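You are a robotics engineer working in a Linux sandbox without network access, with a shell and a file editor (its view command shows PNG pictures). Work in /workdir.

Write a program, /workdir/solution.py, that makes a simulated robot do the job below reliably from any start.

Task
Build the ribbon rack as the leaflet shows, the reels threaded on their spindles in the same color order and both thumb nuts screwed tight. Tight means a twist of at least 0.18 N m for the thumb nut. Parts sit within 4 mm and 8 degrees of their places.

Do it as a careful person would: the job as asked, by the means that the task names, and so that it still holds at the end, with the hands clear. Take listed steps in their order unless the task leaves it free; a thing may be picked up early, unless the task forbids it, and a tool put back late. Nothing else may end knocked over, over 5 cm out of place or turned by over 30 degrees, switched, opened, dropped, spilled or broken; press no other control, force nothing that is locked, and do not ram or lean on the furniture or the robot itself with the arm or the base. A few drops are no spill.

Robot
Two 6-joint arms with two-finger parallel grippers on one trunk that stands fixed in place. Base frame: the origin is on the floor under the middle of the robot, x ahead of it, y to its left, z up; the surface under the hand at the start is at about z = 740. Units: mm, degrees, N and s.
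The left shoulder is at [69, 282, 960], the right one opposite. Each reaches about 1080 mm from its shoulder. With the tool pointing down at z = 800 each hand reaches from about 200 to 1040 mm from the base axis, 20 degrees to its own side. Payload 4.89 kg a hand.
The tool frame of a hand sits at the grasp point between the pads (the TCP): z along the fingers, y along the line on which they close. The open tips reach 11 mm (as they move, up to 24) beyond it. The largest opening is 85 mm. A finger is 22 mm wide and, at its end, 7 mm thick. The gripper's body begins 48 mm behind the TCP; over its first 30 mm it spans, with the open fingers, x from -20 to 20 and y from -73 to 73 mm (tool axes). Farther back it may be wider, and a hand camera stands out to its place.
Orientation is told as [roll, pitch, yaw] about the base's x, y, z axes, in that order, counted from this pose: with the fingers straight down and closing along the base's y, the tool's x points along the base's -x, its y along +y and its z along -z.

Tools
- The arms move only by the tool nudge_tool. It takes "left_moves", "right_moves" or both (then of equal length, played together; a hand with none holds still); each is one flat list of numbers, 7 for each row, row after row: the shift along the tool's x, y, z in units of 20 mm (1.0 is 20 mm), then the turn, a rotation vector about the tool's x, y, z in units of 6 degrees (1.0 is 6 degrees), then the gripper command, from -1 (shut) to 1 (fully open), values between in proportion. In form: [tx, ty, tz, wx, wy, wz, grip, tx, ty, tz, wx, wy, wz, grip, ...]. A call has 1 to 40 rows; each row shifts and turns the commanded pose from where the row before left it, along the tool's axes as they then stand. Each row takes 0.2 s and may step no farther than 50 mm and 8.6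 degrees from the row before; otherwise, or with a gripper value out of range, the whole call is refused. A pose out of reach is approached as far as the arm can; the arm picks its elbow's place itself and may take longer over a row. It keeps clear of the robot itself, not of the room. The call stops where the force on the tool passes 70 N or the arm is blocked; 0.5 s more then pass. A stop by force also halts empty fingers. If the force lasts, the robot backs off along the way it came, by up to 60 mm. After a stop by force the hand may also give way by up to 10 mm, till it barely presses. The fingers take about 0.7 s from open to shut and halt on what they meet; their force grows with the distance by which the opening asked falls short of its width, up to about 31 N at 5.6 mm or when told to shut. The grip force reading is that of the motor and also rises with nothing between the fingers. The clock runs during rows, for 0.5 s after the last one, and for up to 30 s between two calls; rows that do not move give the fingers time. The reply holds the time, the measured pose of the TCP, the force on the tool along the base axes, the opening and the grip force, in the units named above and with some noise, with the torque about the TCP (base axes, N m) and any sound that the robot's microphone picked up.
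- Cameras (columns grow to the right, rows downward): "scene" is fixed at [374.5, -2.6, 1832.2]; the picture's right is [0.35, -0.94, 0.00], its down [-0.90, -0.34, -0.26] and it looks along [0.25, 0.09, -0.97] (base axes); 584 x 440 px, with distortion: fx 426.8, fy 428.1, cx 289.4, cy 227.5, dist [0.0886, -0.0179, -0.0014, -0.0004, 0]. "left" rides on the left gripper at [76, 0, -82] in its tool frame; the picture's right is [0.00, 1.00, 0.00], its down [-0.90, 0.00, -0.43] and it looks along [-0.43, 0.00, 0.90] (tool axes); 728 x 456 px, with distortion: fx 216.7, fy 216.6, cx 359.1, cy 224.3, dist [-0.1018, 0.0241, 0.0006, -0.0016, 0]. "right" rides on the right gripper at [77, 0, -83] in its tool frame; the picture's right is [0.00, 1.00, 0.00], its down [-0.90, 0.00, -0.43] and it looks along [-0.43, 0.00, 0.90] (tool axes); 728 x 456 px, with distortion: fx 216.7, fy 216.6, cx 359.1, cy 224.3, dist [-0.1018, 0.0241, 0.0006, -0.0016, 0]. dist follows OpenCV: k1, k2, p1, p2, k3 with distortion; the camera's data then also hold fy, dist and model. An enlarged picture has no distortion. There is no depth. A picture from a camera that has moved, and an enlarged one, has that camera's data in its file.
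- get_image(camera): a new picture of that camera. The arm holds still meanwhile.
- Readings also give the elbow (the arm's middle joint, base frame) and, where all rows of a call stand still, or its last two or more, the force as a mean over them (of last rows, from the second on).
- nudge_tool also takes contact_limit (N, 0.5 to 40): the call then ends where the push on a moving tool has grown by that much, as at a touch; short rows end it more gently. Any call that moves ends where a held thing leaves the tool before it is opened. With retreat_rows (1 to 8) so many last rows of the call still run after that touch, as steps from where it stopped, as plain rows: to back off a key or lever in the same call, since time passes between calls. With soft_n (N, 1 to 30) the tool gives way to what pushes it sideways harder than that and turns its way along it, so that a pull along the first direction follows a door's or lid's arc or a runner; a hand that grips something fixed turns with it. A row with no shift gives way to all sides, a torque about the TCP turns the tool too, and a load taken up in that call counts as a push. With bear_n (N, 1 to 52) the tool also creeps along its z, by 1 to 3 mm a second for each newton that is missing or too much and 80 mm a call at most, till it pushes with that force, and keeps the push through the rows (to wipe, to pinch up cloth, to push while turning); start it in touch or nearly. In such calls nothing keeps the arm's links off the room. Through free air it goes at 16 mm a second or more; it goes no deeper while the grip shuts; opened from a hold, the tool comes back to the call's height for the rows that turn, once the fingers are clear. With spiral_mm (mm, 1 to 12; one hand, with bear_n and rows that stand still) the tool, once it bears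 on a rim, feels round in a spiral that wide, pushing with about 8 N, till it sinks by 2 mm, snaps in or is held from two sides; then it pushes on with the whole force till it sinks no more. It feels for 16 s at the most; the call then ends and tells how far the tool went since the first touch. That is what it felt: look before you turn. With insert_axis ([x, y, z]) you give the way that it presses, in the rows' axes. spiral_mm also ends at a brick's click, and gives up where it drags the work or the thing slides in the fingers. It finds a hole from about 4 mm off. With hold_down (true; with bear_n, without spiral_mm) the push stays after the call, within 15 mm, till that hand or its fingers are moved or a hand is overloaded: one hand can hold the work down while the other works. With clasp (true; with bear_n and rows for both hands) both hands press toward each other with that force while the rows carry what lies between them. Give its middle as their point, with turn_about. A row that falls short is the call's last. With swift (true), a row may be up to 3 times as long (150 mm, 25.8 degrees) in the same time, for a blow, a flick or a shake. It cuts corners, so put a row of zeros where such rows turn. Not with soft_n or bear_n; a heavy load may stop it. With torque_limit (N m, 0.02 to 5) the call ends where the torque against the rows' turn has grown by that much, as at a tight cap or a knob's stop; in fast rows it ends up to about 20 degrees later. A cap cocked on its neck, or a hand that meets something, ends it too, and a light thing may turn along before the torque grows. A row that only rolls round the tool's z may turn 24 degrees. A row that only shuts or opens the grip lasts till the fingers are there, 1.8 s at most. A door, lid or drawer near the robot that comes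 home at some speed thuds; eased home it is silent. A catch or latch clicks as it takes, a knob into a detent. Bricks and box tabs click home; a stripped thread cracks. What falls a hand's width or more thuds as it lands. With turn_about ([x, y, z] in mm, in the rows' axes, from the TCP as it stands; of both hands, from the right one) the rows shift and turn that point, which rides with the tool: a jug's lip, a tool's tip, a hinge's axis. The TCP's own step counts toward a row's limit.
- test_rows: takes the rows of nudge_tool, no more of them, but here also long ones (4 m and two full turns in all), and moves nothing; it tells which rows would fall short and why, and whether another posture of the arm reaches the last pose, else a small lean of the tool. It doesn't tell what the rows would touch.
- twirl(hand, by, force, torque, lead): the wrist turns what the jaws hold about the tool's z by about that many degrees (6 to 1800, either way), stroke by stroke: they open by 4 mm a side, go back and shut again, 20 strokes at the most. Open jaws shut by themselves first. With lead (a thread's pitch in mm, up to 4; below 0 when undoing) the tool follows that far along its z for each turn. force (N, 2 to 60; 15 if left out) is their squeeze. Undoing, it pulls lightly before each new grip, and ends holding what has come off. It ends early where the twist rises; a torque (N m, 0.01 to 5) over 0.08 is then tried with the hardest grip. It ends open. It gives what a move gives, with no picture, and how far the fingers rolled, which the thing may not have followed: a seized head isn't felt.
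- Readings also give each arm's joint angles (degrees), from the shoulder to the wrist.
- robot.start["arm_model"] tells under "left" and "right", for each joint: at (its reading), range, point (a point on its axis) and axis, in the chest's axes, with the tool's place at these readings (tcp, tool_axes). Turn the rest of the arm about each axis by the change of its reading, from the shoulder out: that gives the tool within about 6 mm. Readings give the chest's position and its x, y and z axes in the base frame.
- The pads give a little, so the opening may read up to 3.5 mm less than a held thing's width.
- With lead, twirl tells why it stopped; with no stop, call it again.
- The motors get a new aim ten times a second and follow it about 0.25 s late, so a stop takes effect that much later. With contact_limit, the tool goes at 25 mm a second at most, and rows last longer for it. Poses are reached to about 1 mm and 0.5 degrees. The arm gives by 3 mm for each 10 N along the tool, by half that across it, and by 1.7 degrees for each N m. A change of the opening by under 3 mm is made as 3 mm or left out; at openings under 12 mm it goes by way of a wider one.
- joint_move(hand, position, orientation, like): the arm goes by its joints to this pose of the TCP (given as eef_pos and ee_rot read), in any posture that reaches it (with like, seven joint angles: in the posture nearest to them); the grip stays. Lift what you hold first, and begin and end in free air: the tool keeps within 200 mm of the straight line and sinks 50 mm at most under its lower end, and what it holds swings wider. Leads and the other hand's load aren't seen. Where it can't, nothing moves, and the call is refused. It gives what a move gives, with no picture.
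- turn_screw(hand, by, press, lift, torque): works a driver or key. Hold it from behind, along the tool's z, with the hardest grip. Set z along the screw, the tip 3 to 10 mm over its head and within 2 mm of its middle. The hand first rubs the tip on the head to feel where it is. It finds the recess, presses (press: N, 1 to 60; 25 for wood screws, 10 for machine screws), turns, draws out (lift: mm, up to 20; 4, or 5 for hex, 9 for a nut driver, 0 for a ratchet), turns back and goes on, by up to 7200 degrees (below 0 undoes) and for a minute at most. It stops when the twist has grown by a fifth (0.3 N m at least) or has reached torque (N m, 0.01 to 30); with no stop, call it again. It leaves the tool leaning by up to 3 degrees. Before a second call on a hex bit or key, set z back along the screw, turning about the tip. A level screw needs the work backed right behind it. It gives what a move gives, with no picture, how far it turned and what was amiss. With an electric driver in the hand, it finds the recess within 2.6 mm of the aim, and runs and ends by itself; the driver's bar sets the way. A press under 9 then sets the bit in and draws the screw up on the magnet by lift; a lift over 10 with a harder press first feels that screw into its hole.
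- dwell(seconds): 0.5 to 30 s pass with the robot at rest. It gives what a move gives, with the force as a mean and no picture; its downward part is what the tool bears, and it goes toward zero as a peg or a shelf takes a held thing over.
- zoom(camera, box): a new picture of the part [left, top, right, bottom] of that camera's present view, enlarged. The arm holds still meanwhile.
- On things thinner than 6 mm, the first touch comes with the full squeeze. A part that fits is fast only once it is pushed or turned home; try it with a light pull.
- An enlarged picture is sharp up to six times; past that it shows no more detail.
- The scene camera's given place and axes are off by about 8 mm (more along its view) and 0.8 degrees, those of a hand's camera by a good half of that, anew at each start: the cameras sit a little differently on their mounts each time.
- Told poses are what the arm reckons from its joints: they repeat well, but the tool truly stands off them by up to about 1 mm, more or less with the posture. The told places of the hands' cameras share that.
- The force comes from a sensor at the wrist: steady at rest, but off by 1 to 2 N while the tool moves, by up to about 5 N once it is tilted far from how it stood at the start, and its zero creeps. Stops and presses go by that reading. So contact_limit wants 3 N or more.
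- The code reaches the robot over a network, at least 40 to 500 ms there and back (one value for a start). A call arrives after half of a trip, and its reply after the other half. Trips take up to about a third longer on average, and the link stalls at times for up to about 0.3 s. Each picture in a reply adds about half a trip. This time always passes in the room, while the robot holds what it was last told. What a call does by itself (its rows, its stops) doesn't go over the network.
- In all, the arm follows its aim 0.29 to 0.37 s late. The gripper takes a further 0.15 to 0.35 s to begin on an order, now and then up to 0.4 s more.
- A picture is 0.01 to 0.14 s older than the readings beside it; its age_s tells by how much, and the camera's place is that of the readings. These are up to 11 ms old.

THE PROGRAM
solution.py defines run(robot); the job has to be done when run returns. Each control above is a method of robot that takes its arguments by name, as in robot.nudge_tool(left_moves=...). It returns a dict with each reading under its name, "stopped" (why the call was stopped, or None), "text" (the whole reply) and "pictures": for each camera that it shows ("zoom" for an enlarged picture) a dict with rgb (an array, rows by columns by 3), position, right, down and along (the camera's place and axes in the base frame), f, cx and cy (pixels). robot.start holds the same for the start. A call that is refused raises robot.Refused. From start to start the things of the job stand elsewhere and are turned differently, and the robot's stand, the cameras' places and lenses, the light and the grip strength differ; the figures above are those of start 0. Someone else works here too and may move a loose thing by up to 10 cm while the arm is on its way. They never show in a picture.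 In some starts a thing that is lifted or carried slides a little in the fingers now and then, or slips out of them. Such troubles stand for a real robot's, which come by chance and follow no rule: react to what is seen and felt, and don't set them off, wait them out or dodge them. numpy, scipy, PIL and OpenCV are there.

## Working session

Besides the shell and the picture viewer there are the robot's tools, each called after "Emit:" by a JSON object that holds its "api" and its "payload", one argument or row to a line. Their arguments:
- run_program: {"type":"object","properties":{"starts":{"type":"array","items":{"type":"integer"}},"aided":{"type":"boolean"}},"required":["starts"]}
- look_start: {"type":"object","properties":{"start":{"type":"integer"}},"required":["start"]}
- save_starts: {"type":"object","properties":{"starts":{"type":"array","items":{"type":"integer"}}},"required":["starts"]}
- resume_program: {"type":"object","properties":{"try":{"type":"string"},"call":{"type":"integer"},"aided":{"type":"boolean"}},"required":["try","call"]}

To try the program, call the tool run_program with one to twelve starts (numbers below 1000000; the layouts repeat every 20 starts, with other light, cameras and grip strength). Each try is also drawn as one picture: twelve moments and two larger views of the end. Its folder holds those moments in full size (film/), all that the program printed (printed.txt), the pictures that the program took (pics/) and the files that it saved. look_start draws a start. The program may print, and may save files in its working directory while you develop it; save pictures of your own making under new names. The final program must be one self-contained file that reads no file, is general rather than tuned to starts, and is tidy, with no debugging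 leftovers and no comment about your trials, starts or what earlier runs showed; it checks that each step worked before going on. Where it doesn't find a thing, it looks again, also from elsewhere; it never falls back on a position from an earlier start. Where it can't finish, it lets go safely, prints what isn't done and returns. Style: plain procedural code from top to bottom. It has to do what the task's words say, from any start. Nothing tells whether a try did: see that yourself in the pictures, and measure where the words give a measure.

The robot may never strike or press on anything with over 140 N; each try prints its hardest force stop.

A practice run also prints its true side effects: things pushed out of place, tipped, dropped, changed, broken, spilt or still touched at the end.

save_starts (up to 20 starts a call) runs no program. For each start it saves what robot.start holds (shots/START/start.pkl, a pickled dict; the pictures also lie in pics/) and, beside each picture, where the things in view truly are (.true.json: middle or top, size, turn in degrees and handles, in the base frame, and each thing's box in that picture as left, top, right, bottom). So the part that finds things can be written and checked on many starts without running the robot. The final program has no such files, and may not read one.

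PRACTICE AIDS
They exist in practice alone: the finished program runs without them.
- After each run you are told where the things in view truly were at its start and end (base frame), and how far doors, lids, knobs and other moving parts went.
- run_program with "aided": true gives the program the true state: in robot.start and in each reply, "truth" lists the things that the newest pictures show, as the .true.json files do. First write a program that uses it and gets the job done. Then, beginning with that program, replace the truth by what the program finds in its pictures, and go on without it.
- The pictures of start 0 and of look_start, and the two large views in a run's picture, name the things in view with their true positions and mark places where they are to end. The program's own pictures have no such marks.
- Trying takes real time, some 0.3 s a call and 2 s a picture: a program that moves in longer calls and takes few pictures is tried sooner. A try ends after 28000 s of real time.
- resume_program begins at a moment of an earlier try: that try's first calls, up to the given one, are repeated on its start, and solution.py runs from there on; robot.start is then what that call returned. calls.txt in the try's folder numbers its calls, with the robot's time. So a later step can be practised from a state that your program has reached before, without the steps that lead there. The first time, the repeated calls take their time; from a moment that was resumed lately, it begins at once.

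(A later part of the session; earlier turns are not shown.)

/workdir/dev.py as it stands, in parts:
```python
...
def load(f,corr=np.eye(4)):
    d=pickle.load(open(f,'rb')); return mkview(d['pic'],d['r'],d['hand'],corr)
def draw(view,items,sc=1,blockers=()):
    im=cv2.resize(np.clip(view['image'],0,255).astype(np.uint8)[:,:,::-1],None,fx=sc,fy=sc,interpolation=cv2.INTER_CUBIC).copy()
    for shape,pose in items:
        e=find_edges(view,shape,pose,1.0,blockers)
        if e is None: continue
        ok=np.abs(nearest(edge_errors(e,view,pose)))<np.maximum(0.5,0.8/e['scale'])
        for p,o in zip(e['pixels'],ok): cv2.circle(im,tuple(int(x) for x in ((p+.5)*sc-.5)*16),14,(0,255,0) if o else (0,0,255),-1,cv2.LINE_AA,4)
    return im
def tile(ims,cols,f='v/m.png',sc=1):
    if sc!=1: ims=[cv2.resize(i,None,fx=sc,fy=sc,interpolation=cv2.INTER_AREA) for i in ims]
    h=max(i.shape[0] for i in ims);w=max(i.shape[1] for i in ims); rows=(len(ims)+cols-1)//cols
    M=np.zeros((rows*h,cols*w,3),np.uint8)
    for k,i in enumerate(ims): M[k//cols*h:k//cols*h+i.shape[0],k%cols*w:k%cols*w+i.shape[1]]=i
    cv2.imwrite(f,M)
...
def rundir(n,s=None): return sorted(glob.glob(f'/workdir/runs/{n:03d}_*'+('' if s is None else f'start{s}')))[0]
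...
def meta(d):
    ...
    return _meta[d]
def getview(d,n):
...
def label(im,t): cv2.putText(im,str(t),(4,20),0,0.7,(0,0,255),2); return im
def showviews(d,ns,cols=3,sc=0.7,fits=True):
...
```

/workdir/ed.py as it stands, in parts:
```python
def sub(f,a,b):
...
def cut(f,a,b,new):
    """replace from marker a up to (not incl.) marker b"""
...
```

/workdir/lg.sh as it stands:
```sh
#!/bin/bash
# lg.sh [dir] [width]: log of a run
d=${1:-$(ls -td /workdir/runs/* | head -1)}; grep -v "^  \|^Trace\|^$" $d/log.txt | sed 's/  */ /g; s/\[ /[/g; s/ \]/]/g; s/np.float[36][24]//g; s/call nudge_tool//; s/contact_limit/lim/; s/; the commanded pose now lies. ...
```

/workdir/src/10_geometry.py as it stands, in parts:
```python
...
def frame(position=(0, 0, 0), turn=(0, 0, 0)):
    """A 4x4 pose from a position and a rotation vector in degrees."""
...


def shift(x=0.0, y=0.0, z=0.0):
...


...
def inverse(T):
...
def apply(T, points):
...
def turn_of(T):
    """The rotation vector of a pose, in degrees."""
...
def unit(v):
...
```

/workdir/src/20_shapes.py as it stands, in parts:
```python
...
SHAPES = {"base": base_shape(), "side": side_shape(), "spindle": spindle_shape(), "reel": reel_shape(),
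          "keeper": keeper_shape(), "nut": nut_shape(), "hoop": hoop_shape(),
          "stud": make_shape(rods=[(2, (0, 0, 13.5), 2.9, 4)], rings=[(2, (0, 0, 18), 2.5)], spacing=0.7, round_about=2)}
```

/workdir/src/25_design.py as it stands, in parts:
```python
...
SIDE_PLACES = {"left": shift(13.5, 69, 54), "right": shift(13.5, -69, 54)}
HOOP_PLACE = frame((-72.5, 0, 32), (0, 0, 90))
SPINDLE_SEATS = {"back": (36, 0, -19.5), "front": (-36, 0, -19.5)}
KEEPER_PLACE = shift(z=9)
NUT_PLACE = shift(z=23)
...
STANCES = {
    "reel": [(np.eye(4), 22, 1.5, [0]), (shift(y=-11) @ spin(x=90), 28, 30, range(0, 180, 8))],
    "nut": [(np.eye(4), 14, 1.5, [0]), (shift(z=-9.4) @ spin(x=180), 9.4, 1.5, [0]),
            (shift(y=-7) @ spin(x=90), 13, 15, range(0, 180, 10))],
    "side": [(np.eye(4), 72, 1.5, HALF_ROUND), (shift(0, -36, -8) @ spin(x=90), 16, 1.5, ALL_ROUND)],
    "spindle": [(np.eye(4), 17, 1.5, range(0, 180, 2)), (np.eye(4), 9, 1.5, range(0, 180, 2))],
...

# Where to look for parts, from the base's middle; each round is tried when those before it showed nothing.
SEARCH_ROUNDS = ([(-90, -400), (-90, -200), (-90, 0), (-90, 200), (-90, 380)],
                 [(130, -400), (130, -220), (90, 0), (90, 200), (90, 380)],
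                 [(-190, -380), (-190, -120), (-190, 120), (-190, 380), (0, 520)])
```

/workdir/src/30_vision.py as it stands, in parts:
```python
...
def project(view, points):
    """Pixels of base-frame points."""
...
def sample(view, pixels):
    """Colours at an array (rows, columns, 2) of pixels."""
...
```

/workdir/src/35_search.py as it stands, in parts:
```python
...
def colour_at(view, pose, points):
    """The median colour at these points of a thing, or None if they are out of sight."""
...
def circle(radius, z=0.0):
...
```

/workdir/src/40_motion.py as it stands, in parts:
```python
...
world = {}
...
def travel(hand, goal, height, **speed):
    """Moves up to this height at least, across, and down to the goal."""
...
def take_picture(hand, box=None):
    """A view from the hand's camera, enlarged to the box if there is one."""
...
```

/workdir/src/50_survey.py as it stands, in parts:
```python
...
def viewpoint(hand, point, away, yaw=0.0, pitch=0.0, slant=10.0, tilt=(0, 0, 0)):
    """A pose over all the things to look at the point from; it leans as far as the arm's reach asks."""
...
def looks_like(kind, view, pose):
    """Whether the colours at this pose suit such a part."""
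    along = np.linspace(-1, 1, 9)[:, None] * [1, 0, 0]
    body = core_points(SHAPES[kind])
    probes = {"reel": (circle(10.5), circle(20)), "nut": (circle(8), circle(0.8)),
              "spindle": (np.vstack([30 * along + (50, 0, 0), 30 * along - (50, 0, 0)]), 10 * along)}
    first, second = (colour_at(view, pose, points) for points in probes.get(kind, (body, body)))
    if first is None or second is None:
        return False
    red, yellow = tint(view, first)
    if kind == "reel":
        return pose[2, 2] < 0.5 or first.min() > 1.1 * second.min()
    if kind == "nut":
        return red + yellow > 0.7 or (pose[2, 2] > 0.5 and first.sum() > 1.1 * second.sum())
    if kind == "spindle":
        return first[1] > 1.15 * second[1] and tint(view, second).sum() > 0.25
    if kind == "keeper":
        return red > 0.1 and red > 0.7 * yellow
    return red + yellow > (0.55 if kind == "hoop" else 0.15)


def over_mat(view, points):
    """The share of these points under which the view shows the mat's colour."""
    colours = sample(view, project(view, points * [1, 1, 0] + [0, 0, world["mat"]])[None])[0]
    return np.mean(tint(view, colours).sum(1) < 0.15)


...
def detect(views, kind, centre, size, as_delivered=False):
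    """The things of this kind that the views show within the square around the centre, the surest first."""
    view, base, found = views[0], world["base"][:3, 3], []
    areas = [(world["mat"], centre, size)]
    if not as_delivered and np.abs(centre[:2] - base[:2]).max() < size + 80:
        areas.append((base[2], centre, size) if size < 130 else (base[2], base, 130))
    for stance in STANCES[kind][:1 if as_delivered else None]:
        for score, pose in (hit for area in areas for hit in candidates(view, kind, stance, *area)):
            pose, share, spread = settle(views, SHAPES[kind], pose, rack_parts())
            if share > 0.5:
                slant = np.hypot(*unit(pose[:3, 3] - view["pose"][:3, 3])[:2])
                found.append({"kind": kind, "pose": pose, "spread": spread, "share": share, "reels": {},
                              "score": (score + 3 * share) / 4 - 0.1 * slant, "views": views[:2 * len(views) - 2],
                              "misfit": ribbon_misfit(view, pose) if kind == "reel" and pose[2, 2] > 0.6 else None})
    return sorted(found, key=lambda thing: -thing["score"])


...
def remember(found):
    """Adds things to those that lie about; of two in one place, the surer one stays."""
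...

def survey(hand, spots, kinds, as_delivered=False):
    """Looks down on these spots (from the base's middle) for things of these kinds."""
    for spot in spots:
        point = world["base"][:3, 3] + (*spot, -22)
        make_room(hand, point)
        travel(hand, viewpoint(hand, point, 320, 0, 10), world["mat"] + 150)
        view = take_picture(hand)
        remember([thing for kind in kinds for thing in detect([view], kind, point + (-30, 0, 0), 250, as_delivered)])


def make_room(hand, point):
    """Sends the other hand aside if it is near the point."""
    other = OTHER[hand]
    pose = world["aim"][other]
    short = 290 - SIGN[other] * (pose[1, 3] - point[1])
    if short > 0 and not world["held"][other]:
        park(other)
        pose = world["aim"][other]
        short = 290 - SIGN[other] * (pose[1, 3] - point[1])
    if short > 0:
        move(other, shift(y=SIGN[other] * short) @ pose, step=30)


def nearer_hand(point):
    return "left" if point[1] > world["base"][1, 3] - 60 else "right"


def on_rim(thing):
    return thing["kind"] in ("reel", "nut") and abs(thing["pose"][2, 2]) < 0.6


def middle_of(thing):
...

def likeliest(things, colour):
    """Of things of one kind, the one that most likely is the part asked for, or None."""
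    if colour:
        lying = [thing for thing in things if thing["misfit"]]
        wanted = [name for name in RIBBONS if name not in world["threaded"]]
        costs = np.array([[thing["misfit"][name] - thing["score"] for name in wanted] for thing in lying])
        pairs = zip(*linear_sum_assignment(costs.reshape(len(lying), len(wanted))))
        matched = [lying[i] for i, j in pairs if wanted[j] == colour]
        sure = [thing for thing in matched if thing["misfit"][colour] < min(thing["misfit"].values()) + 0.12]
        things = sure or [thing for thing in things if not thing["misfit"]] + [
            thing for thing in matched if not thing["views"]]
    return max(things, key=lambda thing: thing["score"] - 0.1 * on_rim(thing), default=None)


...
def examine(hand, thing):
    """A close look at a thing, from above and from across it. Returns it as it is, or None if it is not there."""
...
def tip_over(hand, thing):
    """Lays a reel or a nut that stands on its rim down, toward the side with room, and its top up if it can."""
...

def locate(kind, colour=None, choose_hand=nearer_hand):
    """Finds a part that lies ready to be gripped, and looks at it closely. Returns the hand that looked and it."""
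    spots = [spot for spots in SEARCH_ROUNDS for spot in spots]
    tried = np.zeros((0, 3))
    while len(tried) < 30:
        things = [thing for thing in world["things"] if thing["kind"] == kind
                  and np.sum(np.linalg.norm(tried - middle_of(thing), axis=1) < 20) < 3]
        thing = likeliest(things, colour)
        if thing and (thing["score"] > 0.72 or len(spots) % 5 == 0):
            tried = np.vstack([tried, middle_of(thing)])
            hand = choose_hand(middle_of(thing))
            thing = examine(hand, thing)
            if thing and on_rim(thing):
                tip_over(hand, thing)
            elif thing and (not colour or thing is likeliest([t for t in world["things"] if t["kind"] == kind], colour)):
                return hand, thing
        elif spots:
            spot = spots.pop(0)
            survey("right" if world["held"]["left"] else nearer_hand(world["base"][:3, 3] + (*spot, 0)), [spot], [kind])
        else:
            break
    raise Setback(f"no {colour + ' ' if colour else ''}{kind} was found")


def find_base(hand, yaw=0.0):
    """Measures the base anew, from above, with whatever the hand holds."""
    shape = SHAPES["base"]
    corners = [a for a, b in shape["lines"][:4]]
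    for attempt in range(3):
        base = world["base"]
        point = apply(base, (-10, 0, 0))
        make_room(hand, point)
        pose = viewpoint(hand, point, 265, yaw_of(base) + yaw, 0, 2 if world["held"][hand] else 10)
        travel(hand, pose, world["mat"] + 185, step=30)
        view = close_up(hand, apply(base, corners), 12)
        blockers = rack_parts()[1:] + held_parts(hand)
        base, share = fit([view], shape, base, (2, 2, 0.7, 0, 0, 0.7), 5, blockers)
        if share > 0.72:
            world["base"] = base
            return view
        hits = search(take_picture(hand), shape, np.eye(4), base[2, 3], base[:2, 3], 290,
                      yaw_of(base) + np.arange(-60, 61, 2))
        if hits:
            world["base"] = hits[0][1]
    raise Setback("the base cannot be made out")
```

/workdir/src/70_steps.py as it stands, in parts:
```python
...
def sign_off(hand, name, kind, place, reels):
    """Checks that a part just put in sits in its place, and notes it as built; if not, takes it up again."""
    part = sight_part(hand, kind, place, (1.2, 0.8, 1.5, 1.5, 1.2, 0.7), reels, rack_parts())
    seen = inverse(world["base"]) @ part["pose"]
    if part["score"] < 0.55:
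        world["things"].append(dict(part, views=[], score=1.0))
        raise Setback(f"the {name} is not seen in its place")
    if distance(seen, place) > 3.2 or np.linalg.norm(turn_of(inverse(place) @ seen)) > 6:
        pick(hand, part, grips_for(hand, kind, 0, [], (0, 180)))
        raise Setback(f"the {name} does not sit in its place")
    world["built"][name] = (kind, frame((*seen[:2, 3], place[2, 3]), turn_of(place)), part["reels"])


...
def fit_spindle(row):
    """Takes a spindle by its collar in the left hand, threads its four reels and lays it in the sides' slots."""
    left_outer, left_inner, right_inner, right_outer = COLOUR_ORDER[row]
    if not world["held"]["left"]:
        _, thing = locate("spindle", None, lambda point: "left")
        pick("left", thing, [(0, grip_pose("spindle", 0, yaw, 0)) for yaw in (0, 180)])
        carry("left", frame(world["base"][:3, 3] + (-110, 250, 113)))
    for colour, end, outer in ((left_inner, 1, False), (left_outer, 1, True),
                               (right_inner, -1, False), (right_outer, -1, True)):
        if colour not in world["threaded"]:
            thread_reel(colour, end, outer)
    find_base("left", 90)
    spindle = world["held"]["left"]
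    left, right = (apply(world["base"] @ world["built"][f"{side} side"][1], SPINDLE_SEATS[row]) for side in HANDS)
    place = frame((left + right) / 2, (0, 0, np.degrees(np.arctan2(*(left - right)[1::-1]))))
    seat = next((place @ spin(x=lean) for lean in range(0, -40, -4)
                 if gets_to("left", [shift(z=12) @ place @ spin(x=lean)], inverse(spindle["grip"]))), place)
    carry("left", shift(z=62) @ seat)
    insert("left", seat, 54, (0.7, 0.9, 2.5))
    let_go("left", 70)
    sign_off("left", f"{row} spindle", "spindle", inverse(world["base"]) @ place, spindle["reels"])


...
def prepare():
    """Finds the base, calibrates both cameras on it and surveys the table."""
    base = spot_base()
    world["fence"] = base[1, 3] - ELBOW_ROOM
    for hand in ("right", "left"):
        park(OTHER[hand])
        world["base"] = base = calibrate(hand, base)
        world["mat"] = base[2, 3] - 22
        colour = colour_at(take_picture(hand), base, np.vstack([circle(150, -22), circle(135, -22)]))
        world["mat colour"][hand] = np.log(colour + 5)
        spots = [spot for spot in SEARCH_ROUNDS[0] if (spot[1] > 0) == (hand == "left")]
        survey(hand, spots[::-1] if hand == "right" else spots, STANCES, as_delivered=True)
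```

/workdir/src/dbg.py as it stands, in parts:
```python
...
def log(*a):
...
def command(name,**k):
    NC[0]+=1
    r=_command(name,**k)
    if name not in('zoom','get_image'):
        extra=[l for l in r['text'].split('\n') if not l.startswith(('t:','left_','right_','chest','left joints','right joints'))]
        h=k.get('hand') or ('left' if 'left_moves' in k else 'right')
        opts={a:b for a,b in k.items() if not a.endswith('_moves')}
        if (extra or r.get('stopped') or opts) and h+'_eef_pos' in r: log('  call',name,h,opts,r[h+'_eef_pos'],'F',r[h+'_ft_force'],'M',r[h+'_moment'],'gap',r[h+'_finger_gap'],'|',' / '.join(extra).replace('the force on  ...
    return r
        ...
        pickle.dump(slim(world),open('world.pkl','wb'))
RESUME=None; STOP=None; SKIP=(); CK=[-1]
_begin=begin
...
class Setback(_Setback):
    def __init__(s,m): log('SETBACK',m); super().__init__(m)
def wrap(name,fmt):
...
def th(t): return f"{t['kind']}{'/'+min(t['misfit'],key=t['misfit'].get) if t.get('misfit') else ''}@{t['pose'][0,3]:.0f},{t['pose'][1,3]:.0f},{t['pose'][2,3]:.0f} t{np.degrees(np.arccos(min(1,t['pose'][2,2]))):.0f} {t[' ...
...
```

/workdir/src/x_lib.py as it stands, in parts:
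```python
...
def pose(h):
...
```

```bash
cd /workdir && ./lg.sh "" 200 | sed -n '7,62p'; grep "prepare" runs/025_start23/log.txt | tail -1; python3 tr.py | head -40
```

```text
[38 86s] === step 1 fit_side ('right',)
[44 104s] examine right side@824,114,820 t0 0.75 -> ('side@824,115,820 t0 0.79', 0.85, 'TE', '[-0.9 0.1 1.]')
[48 113s]  right {'lim': 6} [819.9, 114.7, 813.2] F [-0.1, -0.4, 0.6] gap 30.0 | 
[50 116s] pick right side@824,115,820 t0 0.69 [824.05 115.02 820.48 0.23 -0.07 0.43] gap 15.9 share 0.94
[52 121s] find_base [784.31 -99.74 770.01 0. 0. 0.28] 1.0
[55 126s] measure_held right side [5.19 -0.28 6.88 0.41 8.33 0.21] 0.99 TE [-1.1 0.7 1.1]
[57 128s] measure_held right side [5.02 -0.18 6.97 0.37 8.28 0.27] 0.97 TE [-0.7 1. 1.]
[59 131s] measure_held right side [4.92 -0.21 6.96 0.38 8.26 0.24] 0.98 TE [-0.7 0.3 0.7]
[61 133s] measure_held right side [4.97 -0.11 6.82 0.19 8.22 0.23] 0.97 TE [-0.7 0.2 0.7]
[61 133s] line_up right err [0.08 -0.14 0.16] [0.07 -0.18 -0.25]
[62 136s]  right {'lim': 5.0} [794.2, -168.5, 833.1] F [-0.1, 0.4, -0.7] gap 15.9 | row 7: touch
[62 136s] lower high 16.56
[65 139s] measure_held right side [5.03 -0.24 6.74 0.22 8.22 0.23] 0.95 TE [-0.6 0.4 1.1]
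[65 139s] line_up right err [0.14 0.06 0.6] [0.11 -0.18 0.25]
[66 142s]  right {'lim': 5.0} [794.3, -168.3, 833.3] F [0.1, -0.2, -0.1] gap 15.9 | row 7: touch
[66 142s] lower high 16.7
[69 145s] measure_held right side [4.84 -0.1 6.9 0.24 8.3 0.22] 0.97 TE [-1.2 0.2 1.2]
[71 147s] measure_held right side [5.06 -0.19 7.09 0.25 8.21 0.23] 0.96 TE [-0.5 0.4 0.9]
[71 147s] line_up right err [0.02 0.02 0.34] [0.14 -0.19 0.26]
[72 149s]  right {'lim': 5.0} [795.2, -168.4, 835.0] F [-0.2, -0.4, 0.0] gap 15.9 | row 5: touch
[72 149s] lower high 18.74
[75 153s] measure_held right side [4.81 0.03 7.02 0.2 8.21 0.23] 0.95 TE [-1.2 0.9 0.7]
[77 155s] measure_held right side [5.07 -0.28 6.97 0.16 8.27 0.31] 0.94 TE [-0.6 0.4 0.3]
[79 158s] measure_held right side [4.82 0.05 6.94 -0.04 8.22 0.27] 0.93 TE [-1. 0.6 0.8]
[79 158s] line_up right err [0.01 0.32 0.26] [-0.16 -0.18 -0.23]
[80 163s]  right {'lim': 5.0} [792.7, -168.5, 817.4] F [0.3, -0.4, 0.5] gap 15.9 | row 20: touch
[80 163s] lower high 0.96
[86 172s] sight_part side [-1.84 0.19 0.94 0.28 0.15 -0.56] 0.8 TE [-1.8 0.6 1.4]
[86 172s] === step 2 fit_side ('left',)
[91 183s] examine left side@824,54,820 t0 0.74 -> ('side@825,55,820 t0 0.84', 0.88, 'TE', '[-0.5 0.2 0.7]')
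[95 193s]  left {'lim': 6} [825.2, 55.2, 811.9] F [-0.5, -0.1, 0.3] gap 30.3 | 
[97 197s] pick left side@825,55,820 t0 0.74 [824.66 55.23 820.19 -0.12 0.28 -0.11] gap 15.9 share 0.96
[99 200s] find_base [784.29 -99.96 769.52 0. 0. -0.12] 0.98
[102 205s] measure_held left side [-0.71 -0.07 8.2 -0.45 0.04 -0.22] 0.96 TE [-0.4 -0.6 0.6]
[104 208s] measure_held left side [-0.82 -0.25 8.31 -0.38 0.06 -0.19] 0.96 TE [-0.3 -0.5 0.1]
[106 210s] measure_held left side [-0.49 0.01 8.04 -0.4 0.02 -0.21] 0.95 TE [-0.7 -0.7 0.1]
[106 210s] line_up left err [0.39 0.36 0.12] [-0.1 0.12 0.22]
[107 216s]  left {'lim': 5.0} [799.1, -30.6, 816.3] F [0.2, -0.3, 1.0] gap 15.9 | row 19: touch
[107 216s] lower high 0.82
[113 224s] sight_part side [0.4 0.55 0.58 -0.13 -0.1 0.08] 0.92 TE [-0.6 -0.5 0.6]
[113 224s] === step 3 fit_spindle ('back',)
[117 230s] examine left spindle@814,235,765 t0 0.80 -> ('spindle@814,236,766 t0 0.84', 0.83, 'TE', '[-0.6 0. 0.5]')
[121 238s]  left {'lim': 6} [814.0, 235.8, 778.4] F [-0.3, -0.4, 0.4] gap 30.3 | 
[123 242s] pick left spindle@814,236,766 t0 0.74 [814.41 236.02 765.54 0. 0.05 -0.13] gap 17.0 share 0.99
[128 251s] examine right reel/purple@670,-522,770 t0 0.80 -> ('reel/purple@670,-523,770 t0 0.95', 0.95, 'TE', '[-0.1 0.3 -0.1]')
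[132 259s]  right {'lim': 6} [674.5, -523.7, 773.8] F [-0.1, 0.8, 0.1] gap 67.3 | 
[134 263s] pick right reel/purple@670,-523,770 t0 0.85 [669.91 -522.67 769.91 -0.08 0.18 0.] gap 55.1 share 0.93
[138 273s] measure_held left spindle [0.82 -0.01 -12.47 -0.02 -0.51 -0.01] 0.83 TE [-0.5 -0.6 0.4]
[138 273s] line_up left err [-1.82 -0.67 -1.44] [-0.1 -0.15 -0.11]
[140 276s] measure_held right reel [-3.55 0.15 -3.6 0.26 -15.55 0.02] 0.94 TE [-1.1 -0.2 -0.1]
[142 281s]  right {'lim': 6} [624.4, -135.8, 885.5] F [0.4, 0.6, -2.3] gap 55.1 | 
[143 284s]  right {'lim': 7} [650.6, -90.9, 884.5] F [-0.2, 0.4, -1.3] gap 55.1 | 
[147 289s] measure_held left spindle [0.73 0.06 -12.79 -0.02 -0.35 -0.12] 0.9 TE [-0.4 -0.6 0.3] pur31.7/0.9
[152 299s] examine right reel/blue@570,-407,766 t11 0.71 -> ('reel/blue@571,-407,768 t11 0.88', 0.87, 'TE', '[-0.7 0.2 -0.3]')
[156 309s]  right {'lim': 6} [575.7, -408.2, 772.7] F [-0.3, 0.4, 0.6] gap 67.3 | 
[158 313s] pick right reel/blue@571,-407,768 t11 0.78 [571.29 -406.72 767.53 -0.5 -10.78 0.] gap 56.2 share 0.98
[38 86s] prepare keeper@720,94,763 t0 0.91 reel/purple@670,-522,770 t0 0.80 reel/yellow@615,-71,770 t0 0.77 reel/yellow@750,-370,770 t0 0.75 nut@657,-210,762 t0 0.84 nut@652,-305,781 t6 0.83 reel/pink@746,-243,770 t0 0.71 hoop@632,80,790 t0 0.81 reel/blue@570,-407,766 t11 0.71 spindle@814,235,765 t0 0.80 side@824,114,820 t0 0.75 side@824,54,820 t0 0.74 spindle@814,286,765 t0 0.74 nut@650,-306,762 t0 0.72 reel/green@872,-249,770 t0 0.59 reel/black@800,-543,762 t0 0.59 keeper@580,228,759 t17 0.50
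--- 0
  guide hoop [102, 6, 53] [585, 235, 774]y-90
  keeper strip [16, 116, 16] [628, 466, 752]y-15t6 [732, 344, 756]y84
  rack base [196, 175, 22] [735, 50, 759]y-90
  ribbon reel [57, 57, 22] [544,-47,759] [600,-130,759] [621,-355,759] [634,-246,759] [700,-130,759] [770,-230,759] [787,-325,759] [817,-106,759]
  slotted side [16, 116, 91] [775, 205, 793]y-90 [775, 265, 793]y-90
  spindle [18, 18, 172] [765, 386, 765]y90t90 [765, 436, 765]y90t90
--- 1
  guide hoop [102, 6, 53] [530, 142, 774]y-91
  keeper strip [16, 116, 16] [492, 168, 756]y165 [671, 229, 756]y-66
  rack base [196, 175, 22] [676, -46, 759]y-91
  ribbon reel [57, 57, 22] [485,-177,759] [511,-403,759] [512,-309,759] [608,-323,759] [624,-197,759] [736,-317,759] [738,-227,759] [785,-407,759]
  slotted side [16, 116, 91] [719, 108, 793]y-91 [720, 168, 793]y-91
  spindle [18, 18, 172] [712, 289, 765]y89t90 [713, 339, 765]y89t90
--- 2
  guide hoop [102, 6, 53] [585, 135, 774]y-90
  keeper strip [16, 116, 16] [628, 351, 756]y-153 [637, 147, 756]y2
  rack base [196, 175, 22] [735, -50, 759]y-90
  ribbon reel [57, 57, 22] [571,-395,759] [586,-187,759] [628,-286,759] [715,-204,759] [735,-492,757]t12 [781,-377,759] [800,-230,759] [864,-315,759]
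  slotted side [16, 116, 91] [775, 105, 793]y-90 [775, 165, 793]y-90
  spindle [18, 18, 172] [765, 286, 765]y90t90 [765, 336, 765]y90t90
--- 3
  guide hoop [102, 6, 53] [635, 85, 774]y-90
  keeper strip [16, 116, 16] [563, 238, 748]y8t90 [720, 94, 756]y-154
  rack base [196, 175, 22] [785, -100, 759]y-90
  ribbon reel [57, 57, 22] [574,-407,757]t12 [616,-70,759] [670,-523,759] [746,-244,759] [749,-371,759] [799,-539,757]t13 [871,-251,759] [973,-362,751]
  slotted side [16, 116, 91] [825, 55, 793]y-90 [825, 115, 793]y-90
  spindle [18, 18, 172] [815, 236, 765]y90t90 [815, 286, 765]y90t90
--- 4
  guide hoop [102, 6, 53] [435, 85, 774]y-90
  keeper strip [16, 116, 16] [419, 290, 756]y-13 [492, 201, 756]y171
  rack base [196, 175, 22] [585, -100, 759]y-90
  ribbon reel [57, 57, 22] [421,-455,759] [428,-143,759] [550,-280,759] [551,-509,759] [556,-412,759] [640,-310,759] [660,-523,759] [728,-371,757]t12
  slotted side [16, 116, 91] [625, 55, 793]y-90 [625, 115, 793]y-90
  spindle [18, 18, 172] [615, 236, 765]y90t90 [615, 286, 765]y90t90
--- 5
  guide hoop [102, 6, 53] [585, 135, 774]y-90
  keeper strip [16, 116, 16] [536, 90, 756]y-11 [560, 310, 752]y-76t6
  rack base [196, 175, 22] [735, -50, 759]y-90
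  ribbon reel [57, 57, 22] [542,-199,759] [596,-435,759] [626,-194,759] [714,-313,759] [723,-190,759] [795,-333,759] [798,-460,759] [810,-198,759]Exception ignored on flushing sys.stdout:
BrokenPipeError: [Errno 32] Broken pipe
```

```bash
cd /workdir && python3 - <<'E'
from dev import *
d=rundir(25)
print([m[1] for m in meta(d) if m[0]=='view' and 50<m[1]<115])
showviews(d,[84,86,111,113],cols=2,sc=1)
for m in meta(d):
    if m[0]=='fit' and 84 in m[1]: print(m[2],m[4][:3,3],turn_of(m[4]),m[5],m[6])
E
```

```text
[52, 55, 57, 59, 61, 65, 69, 71, 75, 77, 79, 84, 86, 89, 91, 93, 99, 102, 104, 106, 111, 113]
side [ 796.31 -168.49  824.95] [ 0.28  0.15 -0.28] 0.7955056179775281 (array([1.2, 0.8, 1.5, 1.5, 1.2, 0.7]), 3)
side [ 796.3  -168.51  824.94] [ 0.3   0.13 -0.28] 0.7968397291196389 (array([3.  , 2.  , 3.75, 3.75, 3.  , 1.75]), 7.5)
```

View /workdir/v/m.png

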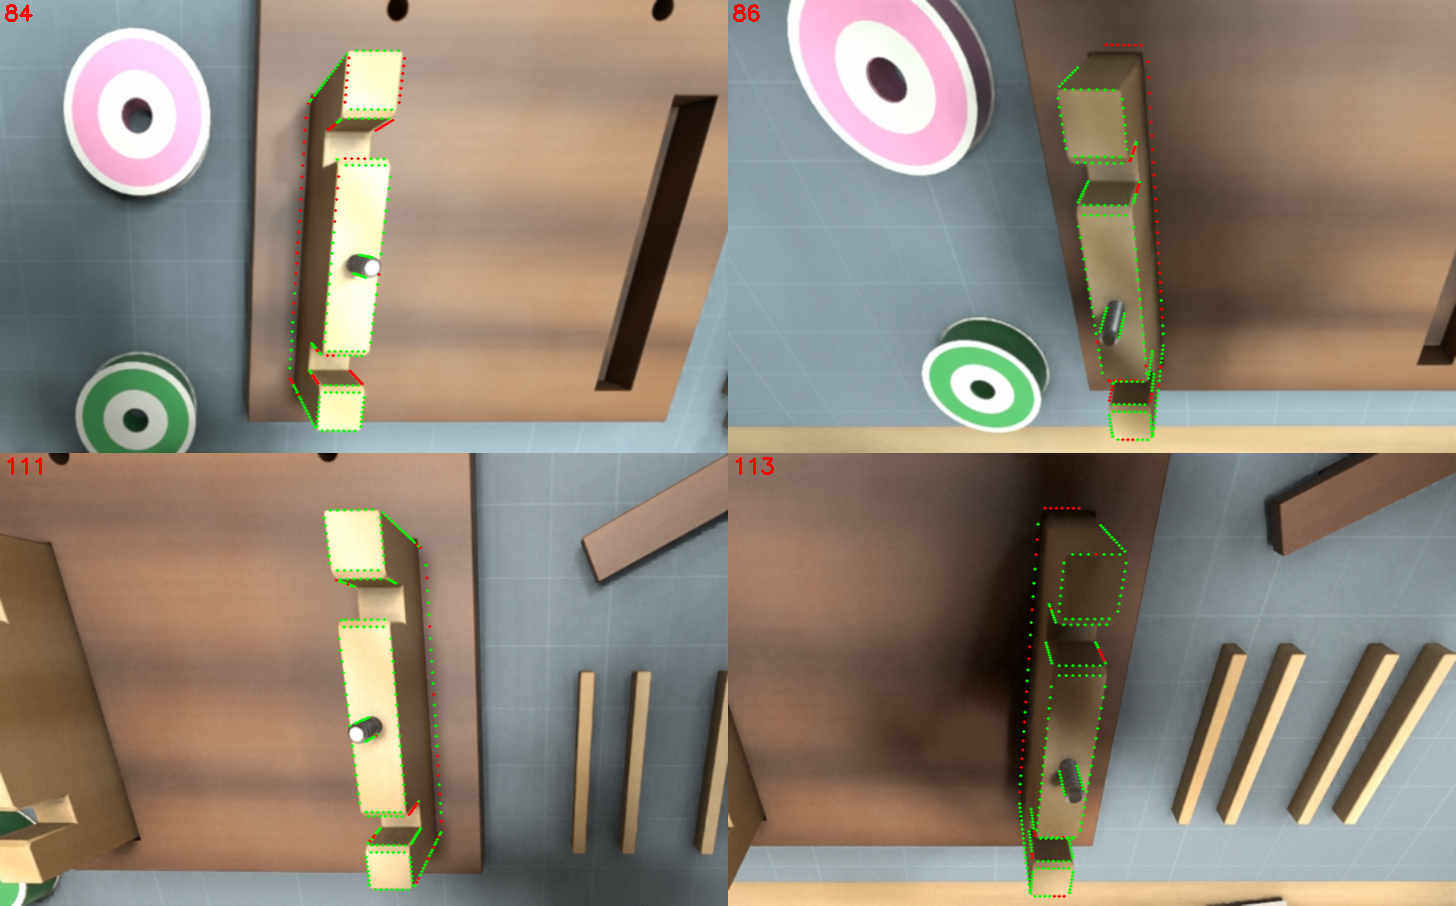

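```bash
cd /workdir && python3 - <<'E'
from ed import *
cut('25_design.py','# Where to look for parts',None,'''# Where to look for parts, from the base's middle: at first with each hand, and then for a part that is missing.
FIRST_SPOTS = {"right": [(-90, 0), (-90, -200), (-90, -400), (110, -310)], "left": [(-90, 200), (-90, 380)]}
SEARCH_SPOTS = [(x, y) for x in (-90, 110, -200) for y in (-400, -200, 0, 200, 400)] + [(0, 520)]
''')
sub('25_design.py','''SPINDLE_SEATS = {"back": (36, 0, -19.5), "front": (-36, 0, -19.5)}
''','')
sub('25_design.py','''HOOP_PLACE =''','''SPINDLE_PLACES = {"back": frame((49.5, 0, 34.5), (0, 0, 90)), "front": frame((-22.5, 0, 34.5), (0, 0, 90))}
HOOP_PLACE =''')
sub('70_steps.py','''        spots = [spot for spot in SEARCH_ROUNDS[0] if (spot[1] > 0) == (hand == "left")]
        survey(hand, spots[::-1] if hand == "right" else spots, STANCES, as_delivered=True)
''','''        for spot in FIRST_SPOTS[hand]:
            survey(hand, spot, STANCES, as_delivered=True)
''')
cut('70_steps.py','''    left, right = (apply(world["base"]''','''    seat = next(''','''    place = world["base"] @ SPINDLE_PLACES[row]
''')
sub('70_steps.py','''"spindle", inverse(world["base"]) @ place, spindle["reels"])''','''"spindle", SPINDLE_PLACES[row], spindle["reels"])''')
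sub('70_steps.py','''(kind, frame((*seen[:2, 3], place[2, 3]), turn_of(place)), part["reels"])''','''(kind, place, part["reels"])''')
cut('50_survey.py','def survey(','def make_room','''def survey(hand, spot, kinds, as_delivered=False):
    """Looks down on this spot (from the base's middle) for things of these kinds."""
    point = world["base"][:3, 3] + (*spot, -22)
    make_room(hand, point)
    travel(hand, viewpoint(hand, point, 320, 0, 10), world["mat"] + 150)
    view = take_picture(hand)
    remember([thing for kind in kinds for thing in detect([view], kind, point + (-30, 0, 0), 250, as_delivered)])


''')
cut('50_survey.py','def locate(','def find_base','''def locate(kind, colour, choose_hand):
    """Finds a part that lies ready to be gripped, and looks at it closely. Returns the hand that looked and it."""
    tried = np.zeros((0, 3))
    for spot in [None, *SEARCH_SPOTS]:
        if spot:
            on_left = spot[1] > -60 and not world["held"]["left"]
            survey("left" if on_left else "right", spot, [kind])
        for _ in range(3 if spot else 5):
            thing = likeliest(kind, colour, tried)
            if not thing:
                break
            before, tried = tried, np.vstack([tried, middle_of(thing)])
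            hand = choose_hand(middle_of(thing))
            thing = examine(hand, thing)
            if thing and on_rim(thing):
                tip_over(hand, thing)
            elif thing and (not colour or thing is likeliest(kind, colour, before)):
                return hand, thing
    raise Setback(f"no {colour + ' ' if colour else ''}{kind} was found")


''')
cut('50_survey.py','def nearer_hand','def on_rim','')
sub('50_survey.py','''def likeliest(things, colour):
    """Of things of one kind, the one that most likely is the part asked for, or None."""
''','''def likeliest(kind, colour, tried):
    """The known thing that most likely is the part asked for, or None; places tried three times are left out."""
    things = [thing for thing in world["things"] if thing["kind"] == kind
              and np.sum(np.linalg.norm(tried - middle_of(thing), axis=1) < 20) < 3]
''')
sub('50_survey.py','''    if kind == "reel":
        return pose[2, 2] < 0.5 or first.min() > 1.1 * second.min()
''','''    if kind == "reel" and pose[2, 2] < 0.5:
        before, ribbon, after = (colour_at(view, shift(z=26) @ pose, 5 * along + (x, 0, -11)) for x in (-42, 0, 42))
        return all(beside is not None and np.abs(np.log((beside + 8) / (ribbon + 8))).max() > 0.25
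                   for beside in (before, after)) if ribbon is not None else False
    if kind == "reel":
        return first.min() > 1.1 * second.min()
''')
sub('50_survey.py','''def over_mat(''','''def shows_face(view, pose):
    """Whether the view shows a reel's face at this pose: a white ring all round inside a coloured one."""
    facing = unit(apply(inverse(pose), view["pose"][:3, 3]) + (0, 0, 11))[2]
    white, ring = (sample(view, project(view, apply(pose, circle(radius, -22 * (facing < 0))))[None])[0].min(1)
                   for radius in (10.5, 20))
    return abs(facing) > 0.25 and np.percentile(white, 25) > 1.08 * np.percentile(ring, 75)


def over_mat(''')
sub('50_survey.py','''            if share > 0.5:
                slant''','''            if share > 0.5 and (kind != "reel" or any(shows_face(each, pose) for each in views)):
                slant''')
sub('dbg.py',"""    NC[0]+=1
""","""    NC[0]+=1
    if NC[0]>LIMIT or NS[0]>MAXSET: raise RuntimeError('dev limit')
""")
sub('dbg.py',"RESUME=None;","LIMIT=1200; MAXSET=12; NS=[0]; RESUME=None;")
sub('dbg.py',"log('SETBACK',m);","log('SETBACK',m); NS[0]+=1+5*('was found' in m);")
E
cat > t7.py <<'E'
from dev import *
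from t4 import setw,th
import sys,time
d=rundir(25)
w=pickle.load(open(d+'/ck4.pkl','rb')); world.update(w)
ns=[m[1] for m in meta(d) if m[0]=='view' and m[2]['f']<230 and (14<m[1]<40 or 270<m[1]<1400)]
print(len(ns))
for n in ns[:7]+ns[7::12]:
    v=getview(d,n); c=v['pose'][:3,3]+v['pose'][:3,2]*(v['pose'][2,3]-748)/-v['pose'][2,2]
    c=np.r_[v['tool'][:2,3]+(20,0),748]; t=time.time()
    print(n,[th(x) for x in detect([v],'reel',c,250)],round(time.time()-t,1))
E
python3 t7.py
```

```text
224
16 ['reel/yellow@615,-71,770 t0 0.79/0.76', 'reel/pink@746,-243,770 t0 0.69/0.70'] 3.6
18 ['reel/yellow@749,-371,770 t0 0.75/0.72', 'reel/purple@670,-522,770 t0 0.69/0.70', 'reel/blue@573,-406,772 t11 0.66/0.64', 'reel/green@872,-249,770 t0 0.61/0.56', 'reel/pink@745,-243,770 t0 0.60/0.59', 'reel/yellow@615,-69,770 t0 0.55/0.57', 'reel/black@797,-535,777 t11 0.53/0.60'] 3.9
20 ['reel/purple@670,-522,770 t0 0.79/0.75', 'reel/yellow@749,-369,770 t0 0.69/0.66', 'reel/blue@570,-406,765 t10 0.67/0.65', 'reel/black@803,-542,762 t0 0.60/0.55'] 2.9
34 ['reel/orange@615,-70,770 t0 0.81/0.83', 'reel@617,-71,769 t76 0.56/0.59'] 3.8
36 ['reel/yellow@614,-70,770 t0 0.65/0.61'] 3.2
38 [] 2.3
277 ['reel/yellow@748,-370,770 t0 0.59/0.53'] 2.5
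286 ['reel/yellow@749,-368,770 t0 0.67/0.74'] 2.4
351 ['reel/yellow@750,-371,770 t0 0.67/0.79'] 3.4
412 [] 3.5
473 [] 3.4
533 ['reel/yellow@749,-370,770 t0 0.69/0.69'] 3.7
594 [] 3.5
654 ['reel/green@871,-250,770 t0 0.75/0.73', 'reel/yellow@749,-372,770 t0 0.75/0.87', 'reel/red@968,-356,770 t0 0.62/0.60'] 3.6
720 [] 3.3
780 [] 3.3
844 [] 3.7
906 ['reel/green@873,-251,770 t0 0.50/0.61'] 3.8
966 ['reel/yellow@749,-371,770 t0 0.72/0.89', 'reel/green@871,-251,770 t0 0.58/0.67', 'reel/red@966,-354,770 t0 0.42/0.53'] 3.6
1027 [] 3.9
1087 [] 3.6
1148 [] 3.7
1208 [] 3.7
1268 [] 3.8
1329 [] 3.6
1398 ['reel/green@872,-252,770 t0 0.64/0.68'] 3.7
```

```bash
cd /workdir && cat t4.py | head -20; python3 - <<'E'
from dev import *
d=rundir(25)
w=pickle.load(open(d+'/ck4.pkl','rb')); world.update(w); world['built']={}
v=getview(d,18); c=np.r_[v['tool'][:2,3]+(20,0),748]
T=detect([v],'reel',c,250,True)
im=draw(v,[(SHAPES['reel'],t['pose']) for t in T],sc=2)
cv2.imwrite('v/m.png',im)
E
```

```text
from dev import *
import time,sys
def setw(d):
    world.clear(); world.update(pickle.load(open(d+'/world.pkl','rb')))
def th(t): return f"{t['kind']}{'/'+min(t['misfit'],key=t['misfit'].get) if t.get('misfit') else ''}@{t['pose'][0,3]:.0f},{t['pose'][1,3]:.0f},{t['pose'][2,3]:.0f} t{np.degrees(np.arccos(min(1,t['pose'][2,2]))):.0f} {t['score']:.2f}/{t['share']:.2f}"
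if __name__=='__main__':
    d=rundir(7); setw(d); world['built']=[]; world['things']=[]
    v=getview(d,38); c=colour_at(v,np.eye(4),[(700,280,748),(680,300,748),(690,270,748)]); world['mat colour']={h:np.log(c+5) for h in HANDS}
    ns=[m[1] for m in meta(d) if m[0]=='view' and 0<m[1]<=38]
    for n in [16,18,20,36,38]:
        v=getview(d,n); t=time.time()
        f=[x for k in STANCES for x in detect(v,k,v['pose'][:2,3]+(30,0),250,1)]; remember(f); print(n,round(time.time()-t,1),len(f))
    print([th(t) for t in world['things']])
    for n,k in ((18,'reel'),(36,'nut'),(36,'side'),(38,'keeper'),(36,'hoop'),(38,'spindle')):
        v=getview(d,n); t=time.time(); print(k,[th(x) for x in detect(v,k,v['pose'][:2,3]+(30,0),250)],round(time.time()-t,1))
    d=rundir(13)
    for n in (330,341): print([th(x) for x in detect(getview(d,n),'keeper',np.array([630,346]),85)])
```

View /workdir/v/m.png

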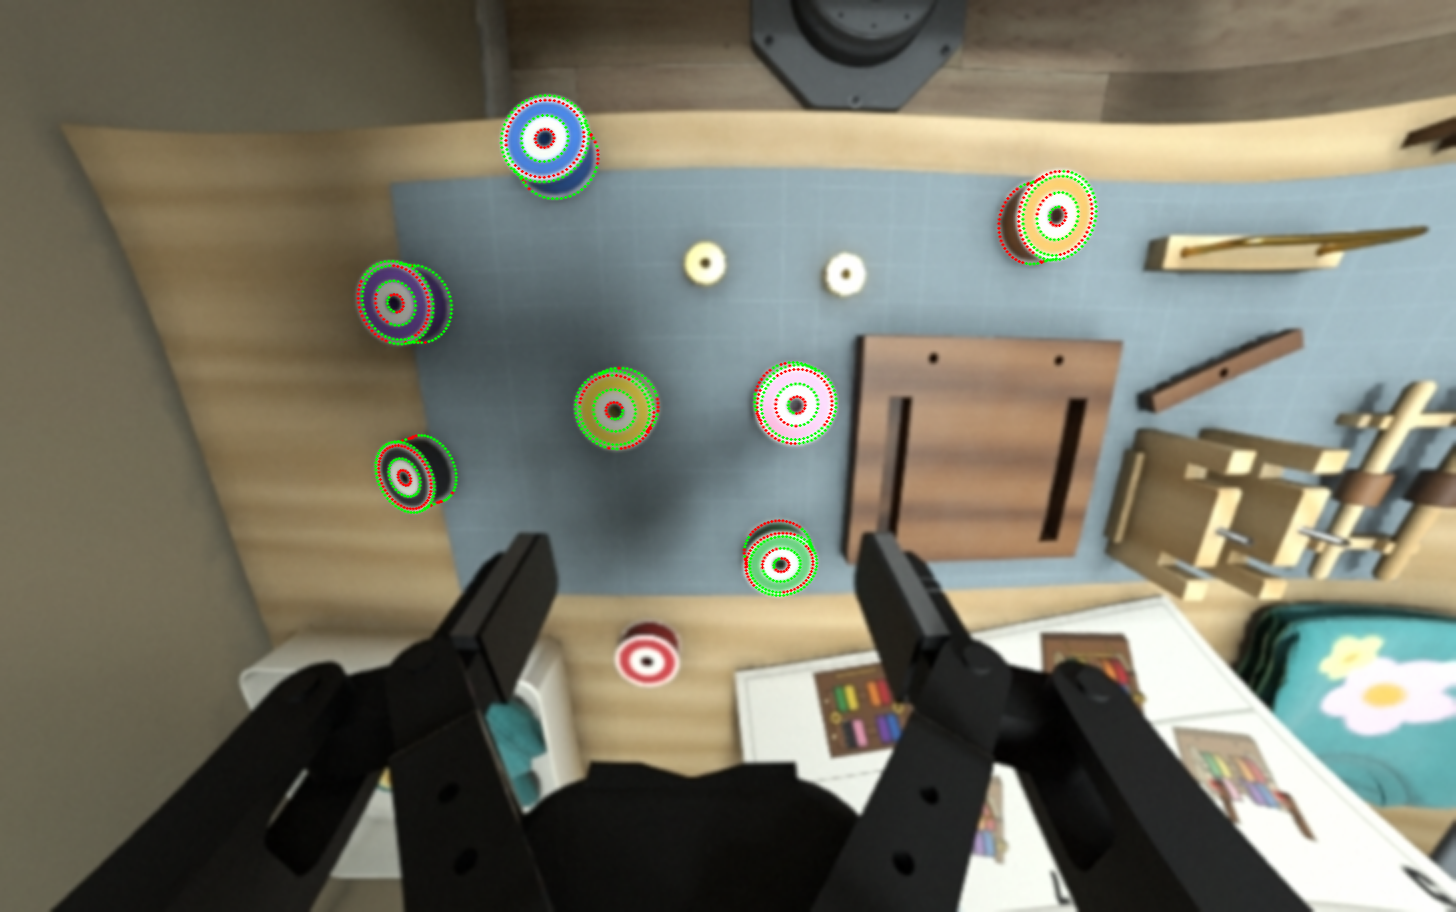

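Emit:
{"api": "save_starts", "payload": {
  "starts": [20,21,22,24,25,26,27,28,29,30,31,32,33,34,35,36,37,38,39,23]
}}

```text
shots/20: start.pkl, pics/000_scene.true.json, pics/000_right.true.json, pics/000_left.true.json
shots/21: start.pkl, pics/000_scene.true.json, pics/000_right.true.json, pics/000_left.true.json
shots/22: start.pkl, pics/000_scene.true.json, pics/000_right.true.json, pics/000_left.true.json
shots/24: start.pkl, pics/000_scene.true.json, pics/000_right.true.json, pics/000_left.true.json
shots/25: start.pkl, pics/000_scene.true.json, pics/000_right.true.json, pics/000_left.true.json
shots/26: start.pkl, pics/000_scene.true.json, pics/000_right.true.json, pics/000_left.true.json
shots/27: start.pkl, pics/000_scene.true.json, pics/000_right.true.json, pics/000_left.true.json
shots/28: start.pkl, pics/000_scene.true.json, pics/000_right.true.json, pics/000_left.true.json
shots/29: start.pkl, pics/000_scene.true.json, pics/000_right.true.json, pics/000_left.true.json
shots/30: start.pkl, pics/000_scene.true.json, pics/000_right.true.json, pics/000_left.true.json
shots/31: start.pkl, pics/000_scene.true.json, pics/000_right.true.json, pics/000_left.true.json
shots/32: start.pkl, pics/000_scene.true.json, pics/000_right.true.json, pics/000_left.true.json
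shots/33: start.pkl, pics/000_scene.true.json, pics/000_right.true.json, pics/000_left.true.json
shots/34: start.pkl, pics/000_scene.true.json, pics/000_right.true.json, pics/000_left.true.json
shots/35: start.pkl, pics/000_scene.true.json, pics/000_right.true.json, pics/000_left.true.json
shots/36: start.pkl, pics/000_scene.true.json, pics/000_right.true.json, pics/000_left.true.json
shots/37: start.pkl, pics/000_scene.true.json, pics/000_right.true.json, pics/000_left.true.json
shots/38: start.pkl, pics/000_scene.true.json, pics/000_right.true.json, pics/000_left.true.json
shots/39: start.pkl, pics/000_scene.true.json, pics/000_right.true.json, pics/000_left.true.json
shots/23: start.pkl, pics/000_scene.true.json, pics/000_right.true.json, pics/000_left.true.json
```

```bash
cd /workdir && ls shots | head -50 | tr '\n' ' '; ls shots/23 shots/23/pics; python3 - <<'E'
import json,glob
f=sorted(glob.glob('/workdir/shots/23/pics/*right*.true.json'))[0]
t=json.load(open(f)); print(str(t)[:900])
E
```

```text
0 1 10 11 12 13 14 15 16 17 18 19 2 20 21 22 23 24 25 26 27 28 29 3 30 31 32 33 34 35 36 37 38 39 4 5 6 7 8 9 shots/23:
pics
start.pkl

shots/23/pics:
000_left.json
000_left.png
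000_left.true.json
000_right.json
000_right.png
000_right.true.json
000_scene.json
000_scene.png
000_scene.true.json
{'time_s': 0.0, 'things': [{'name': 'rack base', 'centre': [785.0, -100.0, 759.0], 'size': [196.0, 175.0, 22.0], 'yaw': -90.0, 'tilt': 0, 'foot_top_z': [748.0, 770.0], 'box': [484, 223, 613, 304]}, {'name': 'slotted side', 'centre': [825.0, 55.0, 793.0], 'size': [16.0, 116.0, 91.0], 'yaw': -90.0, 'tilt': 0, 'foot_top_z': [748.0, 839.0], 'box': [581, 254, 664, 322]}, {'name': 'keeper strip', 'centre': [563.0, 238.0, 748.0], 'size': [16.0, 116.0, 16.0], 'yaw': 8.0, 'tilt': 90, 'foot_top_z': [740.0, 756.0]}, {'name': 'slotted side', 'centre': [825.0, 115.0, 793.0], 'size': [16.0, 116.0, 91.0], 'yaw': -90.0, 'tilt': 0, 'foot_top_z': [748.0, 839.0], 'box': [629, 253, 707, 325]}, {'name': 'keeper strip', 'centre': [720.0, 94.0, 756.0], 'size': [16.0, 116.0, 16.0], 'yaw': -154.0, 'tilt': 0, 'foot_top_z': [748.0, 764.0], 'box': [613, 219, 697, 252]}, {'name': 'spindle', 'centre': [815.0, 236.0, 
```

```bash
cd /workdir && cat > t8.py <<'E'
from dev import *
import json
ims=[]
for s in range(40):
    st=pickle.load(open(f'shots/{s}/start.pkl','rb'))
    out=[]
    for h in ('right','left'):
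        p=st['pictures'][h]; im=p['rgb']; top=im[:260]
        g=cv2.cvtColor(top,cv2.COLOR_RGB2GRAY).astype(float)
        out.append(f"sat{(top.min(2)>=250).mean()*100:4.1f} med{np.median(g):4.0f} p99 {np.percentile(g,99):4.0f}")
    print(s,*out,sep=' | ',end='   ' if s%2==0 else '\n')
    ims.append(label(st['pictures']['right']['rgb'][:300,130:600,::-1].copy(),s))
tile(ims[20:],5,sc=0.62)
E
python3 t8.py
```

```text
0 | sat 0.3 med 126 p99  249 | sat 0.6 med 173 p99  251   1 | sat 0.0 med  93 p99  219 | sat 0.0 med 116 p99  202
2 | sat 0.0 med  88 p99  195 | sat 0.0 med 134 p99  235   3 | sat 0.0 med  76 p99  180 | sat 0.0 med  93 p99  180
4 | sat 0.0 med 101 p99  240 | sat 0.0 med 128 p99  197   5 | sat 0.0 med 105 p99  220 | sat 0.0 med 114 p99  206
6 | sat 0.0 med 124 p99  233 | sat 0.0 med 153 p99  228   7 | sat 0.1 med  98 p99  211 | sat 0.0 med  91 p99  196
8 | sat 0.0 med  90 p99  210 | sat 0.1 med 113 p99  227   9 | sat 0.1 med  95 p99  228 | sat 0.0 med 101 p99  195
10 | sat 0.0 med  94 p99  211 | sat 0.2 med 113 p99  234   11 | sat 0.0 med  91 p99  191 | sat 0.1 med 107 p99  209
12 | sat 0.0 med  80 p99  186 | sat 0.1 med 106 p99  210   13 | sat 0.0 med 104 p99  229 | sat 0.0 med 114 p99  213
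14 | sat 0.1 med  89 p99  220 | sat 0.0 med 105 p99  201   15 | sat 1.3 med 117 p99  254 | sat 6.7 med 188 p99  255
16 | sat 0.1 med 118 p99  232 | sat 0.8 med 164 p99  252   17 | sat 0.0 med 102 p99  218 | sat 0.0 med  97 p99  191
18 | sat 0.7 med 117 p99  252 | sat 0.0 med 108 p99  220   19 | sat 0.1 med  98 p99  224 | sat 0.3 med 150 p99  237
20 | sat 0.0 med 105 p99  223 | sat 0.0 med 138 p99  230   21 | sat 0.1 med  95 p99  227 | sat 0.2 med 117 p99  227
22 | sat 0.0 med 101 p99  219 | sat 0.1 med 128 p99  236   23 | sat 0.1 med  98 p99  216 | sat 0.1 med 116 p99  217
24 | sat 0.1 med 110 p99  248 | sat 0.2 med 146 p99  251   25 | sat 0.0 med  95 p99  208 | sat 0.0 med 114 p99  216
26 | sat 0.0 med 115 p99  237 | sat 0.2 med 160 p99  247   27 | sat 0.3 med 110 p99  223 | sat 0.0 med 117 p99  203
28 | sat 0.0 med  86 p99  206 | sat 0.0 med  98 p99  193   29 | sat 0.9 med 112 p99  254 | sat 0.2 med 120 p99  227
30 | sat 0.0 med  91 p99  224 | sat 0.0 med 124 p99  226   31 | sat 0.7 med 116 p99  250 | sat 0.1 med 109 p99  215
32 | sat 0.5 med 107 p99  235 | sat 0.0 med 107 p99  207   33 | sat 0.1 med 100 p99  226 | sat 0.0 med 115 p99  226
34 | sat 0.0 med  82 p99  212 | sat 0.2 med 136 p99  235   35 | sat 0.0 med  85 p99  213 | sat 0.0 med  96 p99  207
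36 | sat 0.7 med 128 p99  254 | sat 0.6 med 148 p99  251   37 | sat 0.0 med  97 p99  192 | sat 0.0 med 106 p99  203
38 | sat 0.2 med 112 p99  243 | sat 0.5 med 158 p99  247   39 | sat 0.0 med  89 p99  212 | sat 0.0 med 119 p99  210
```

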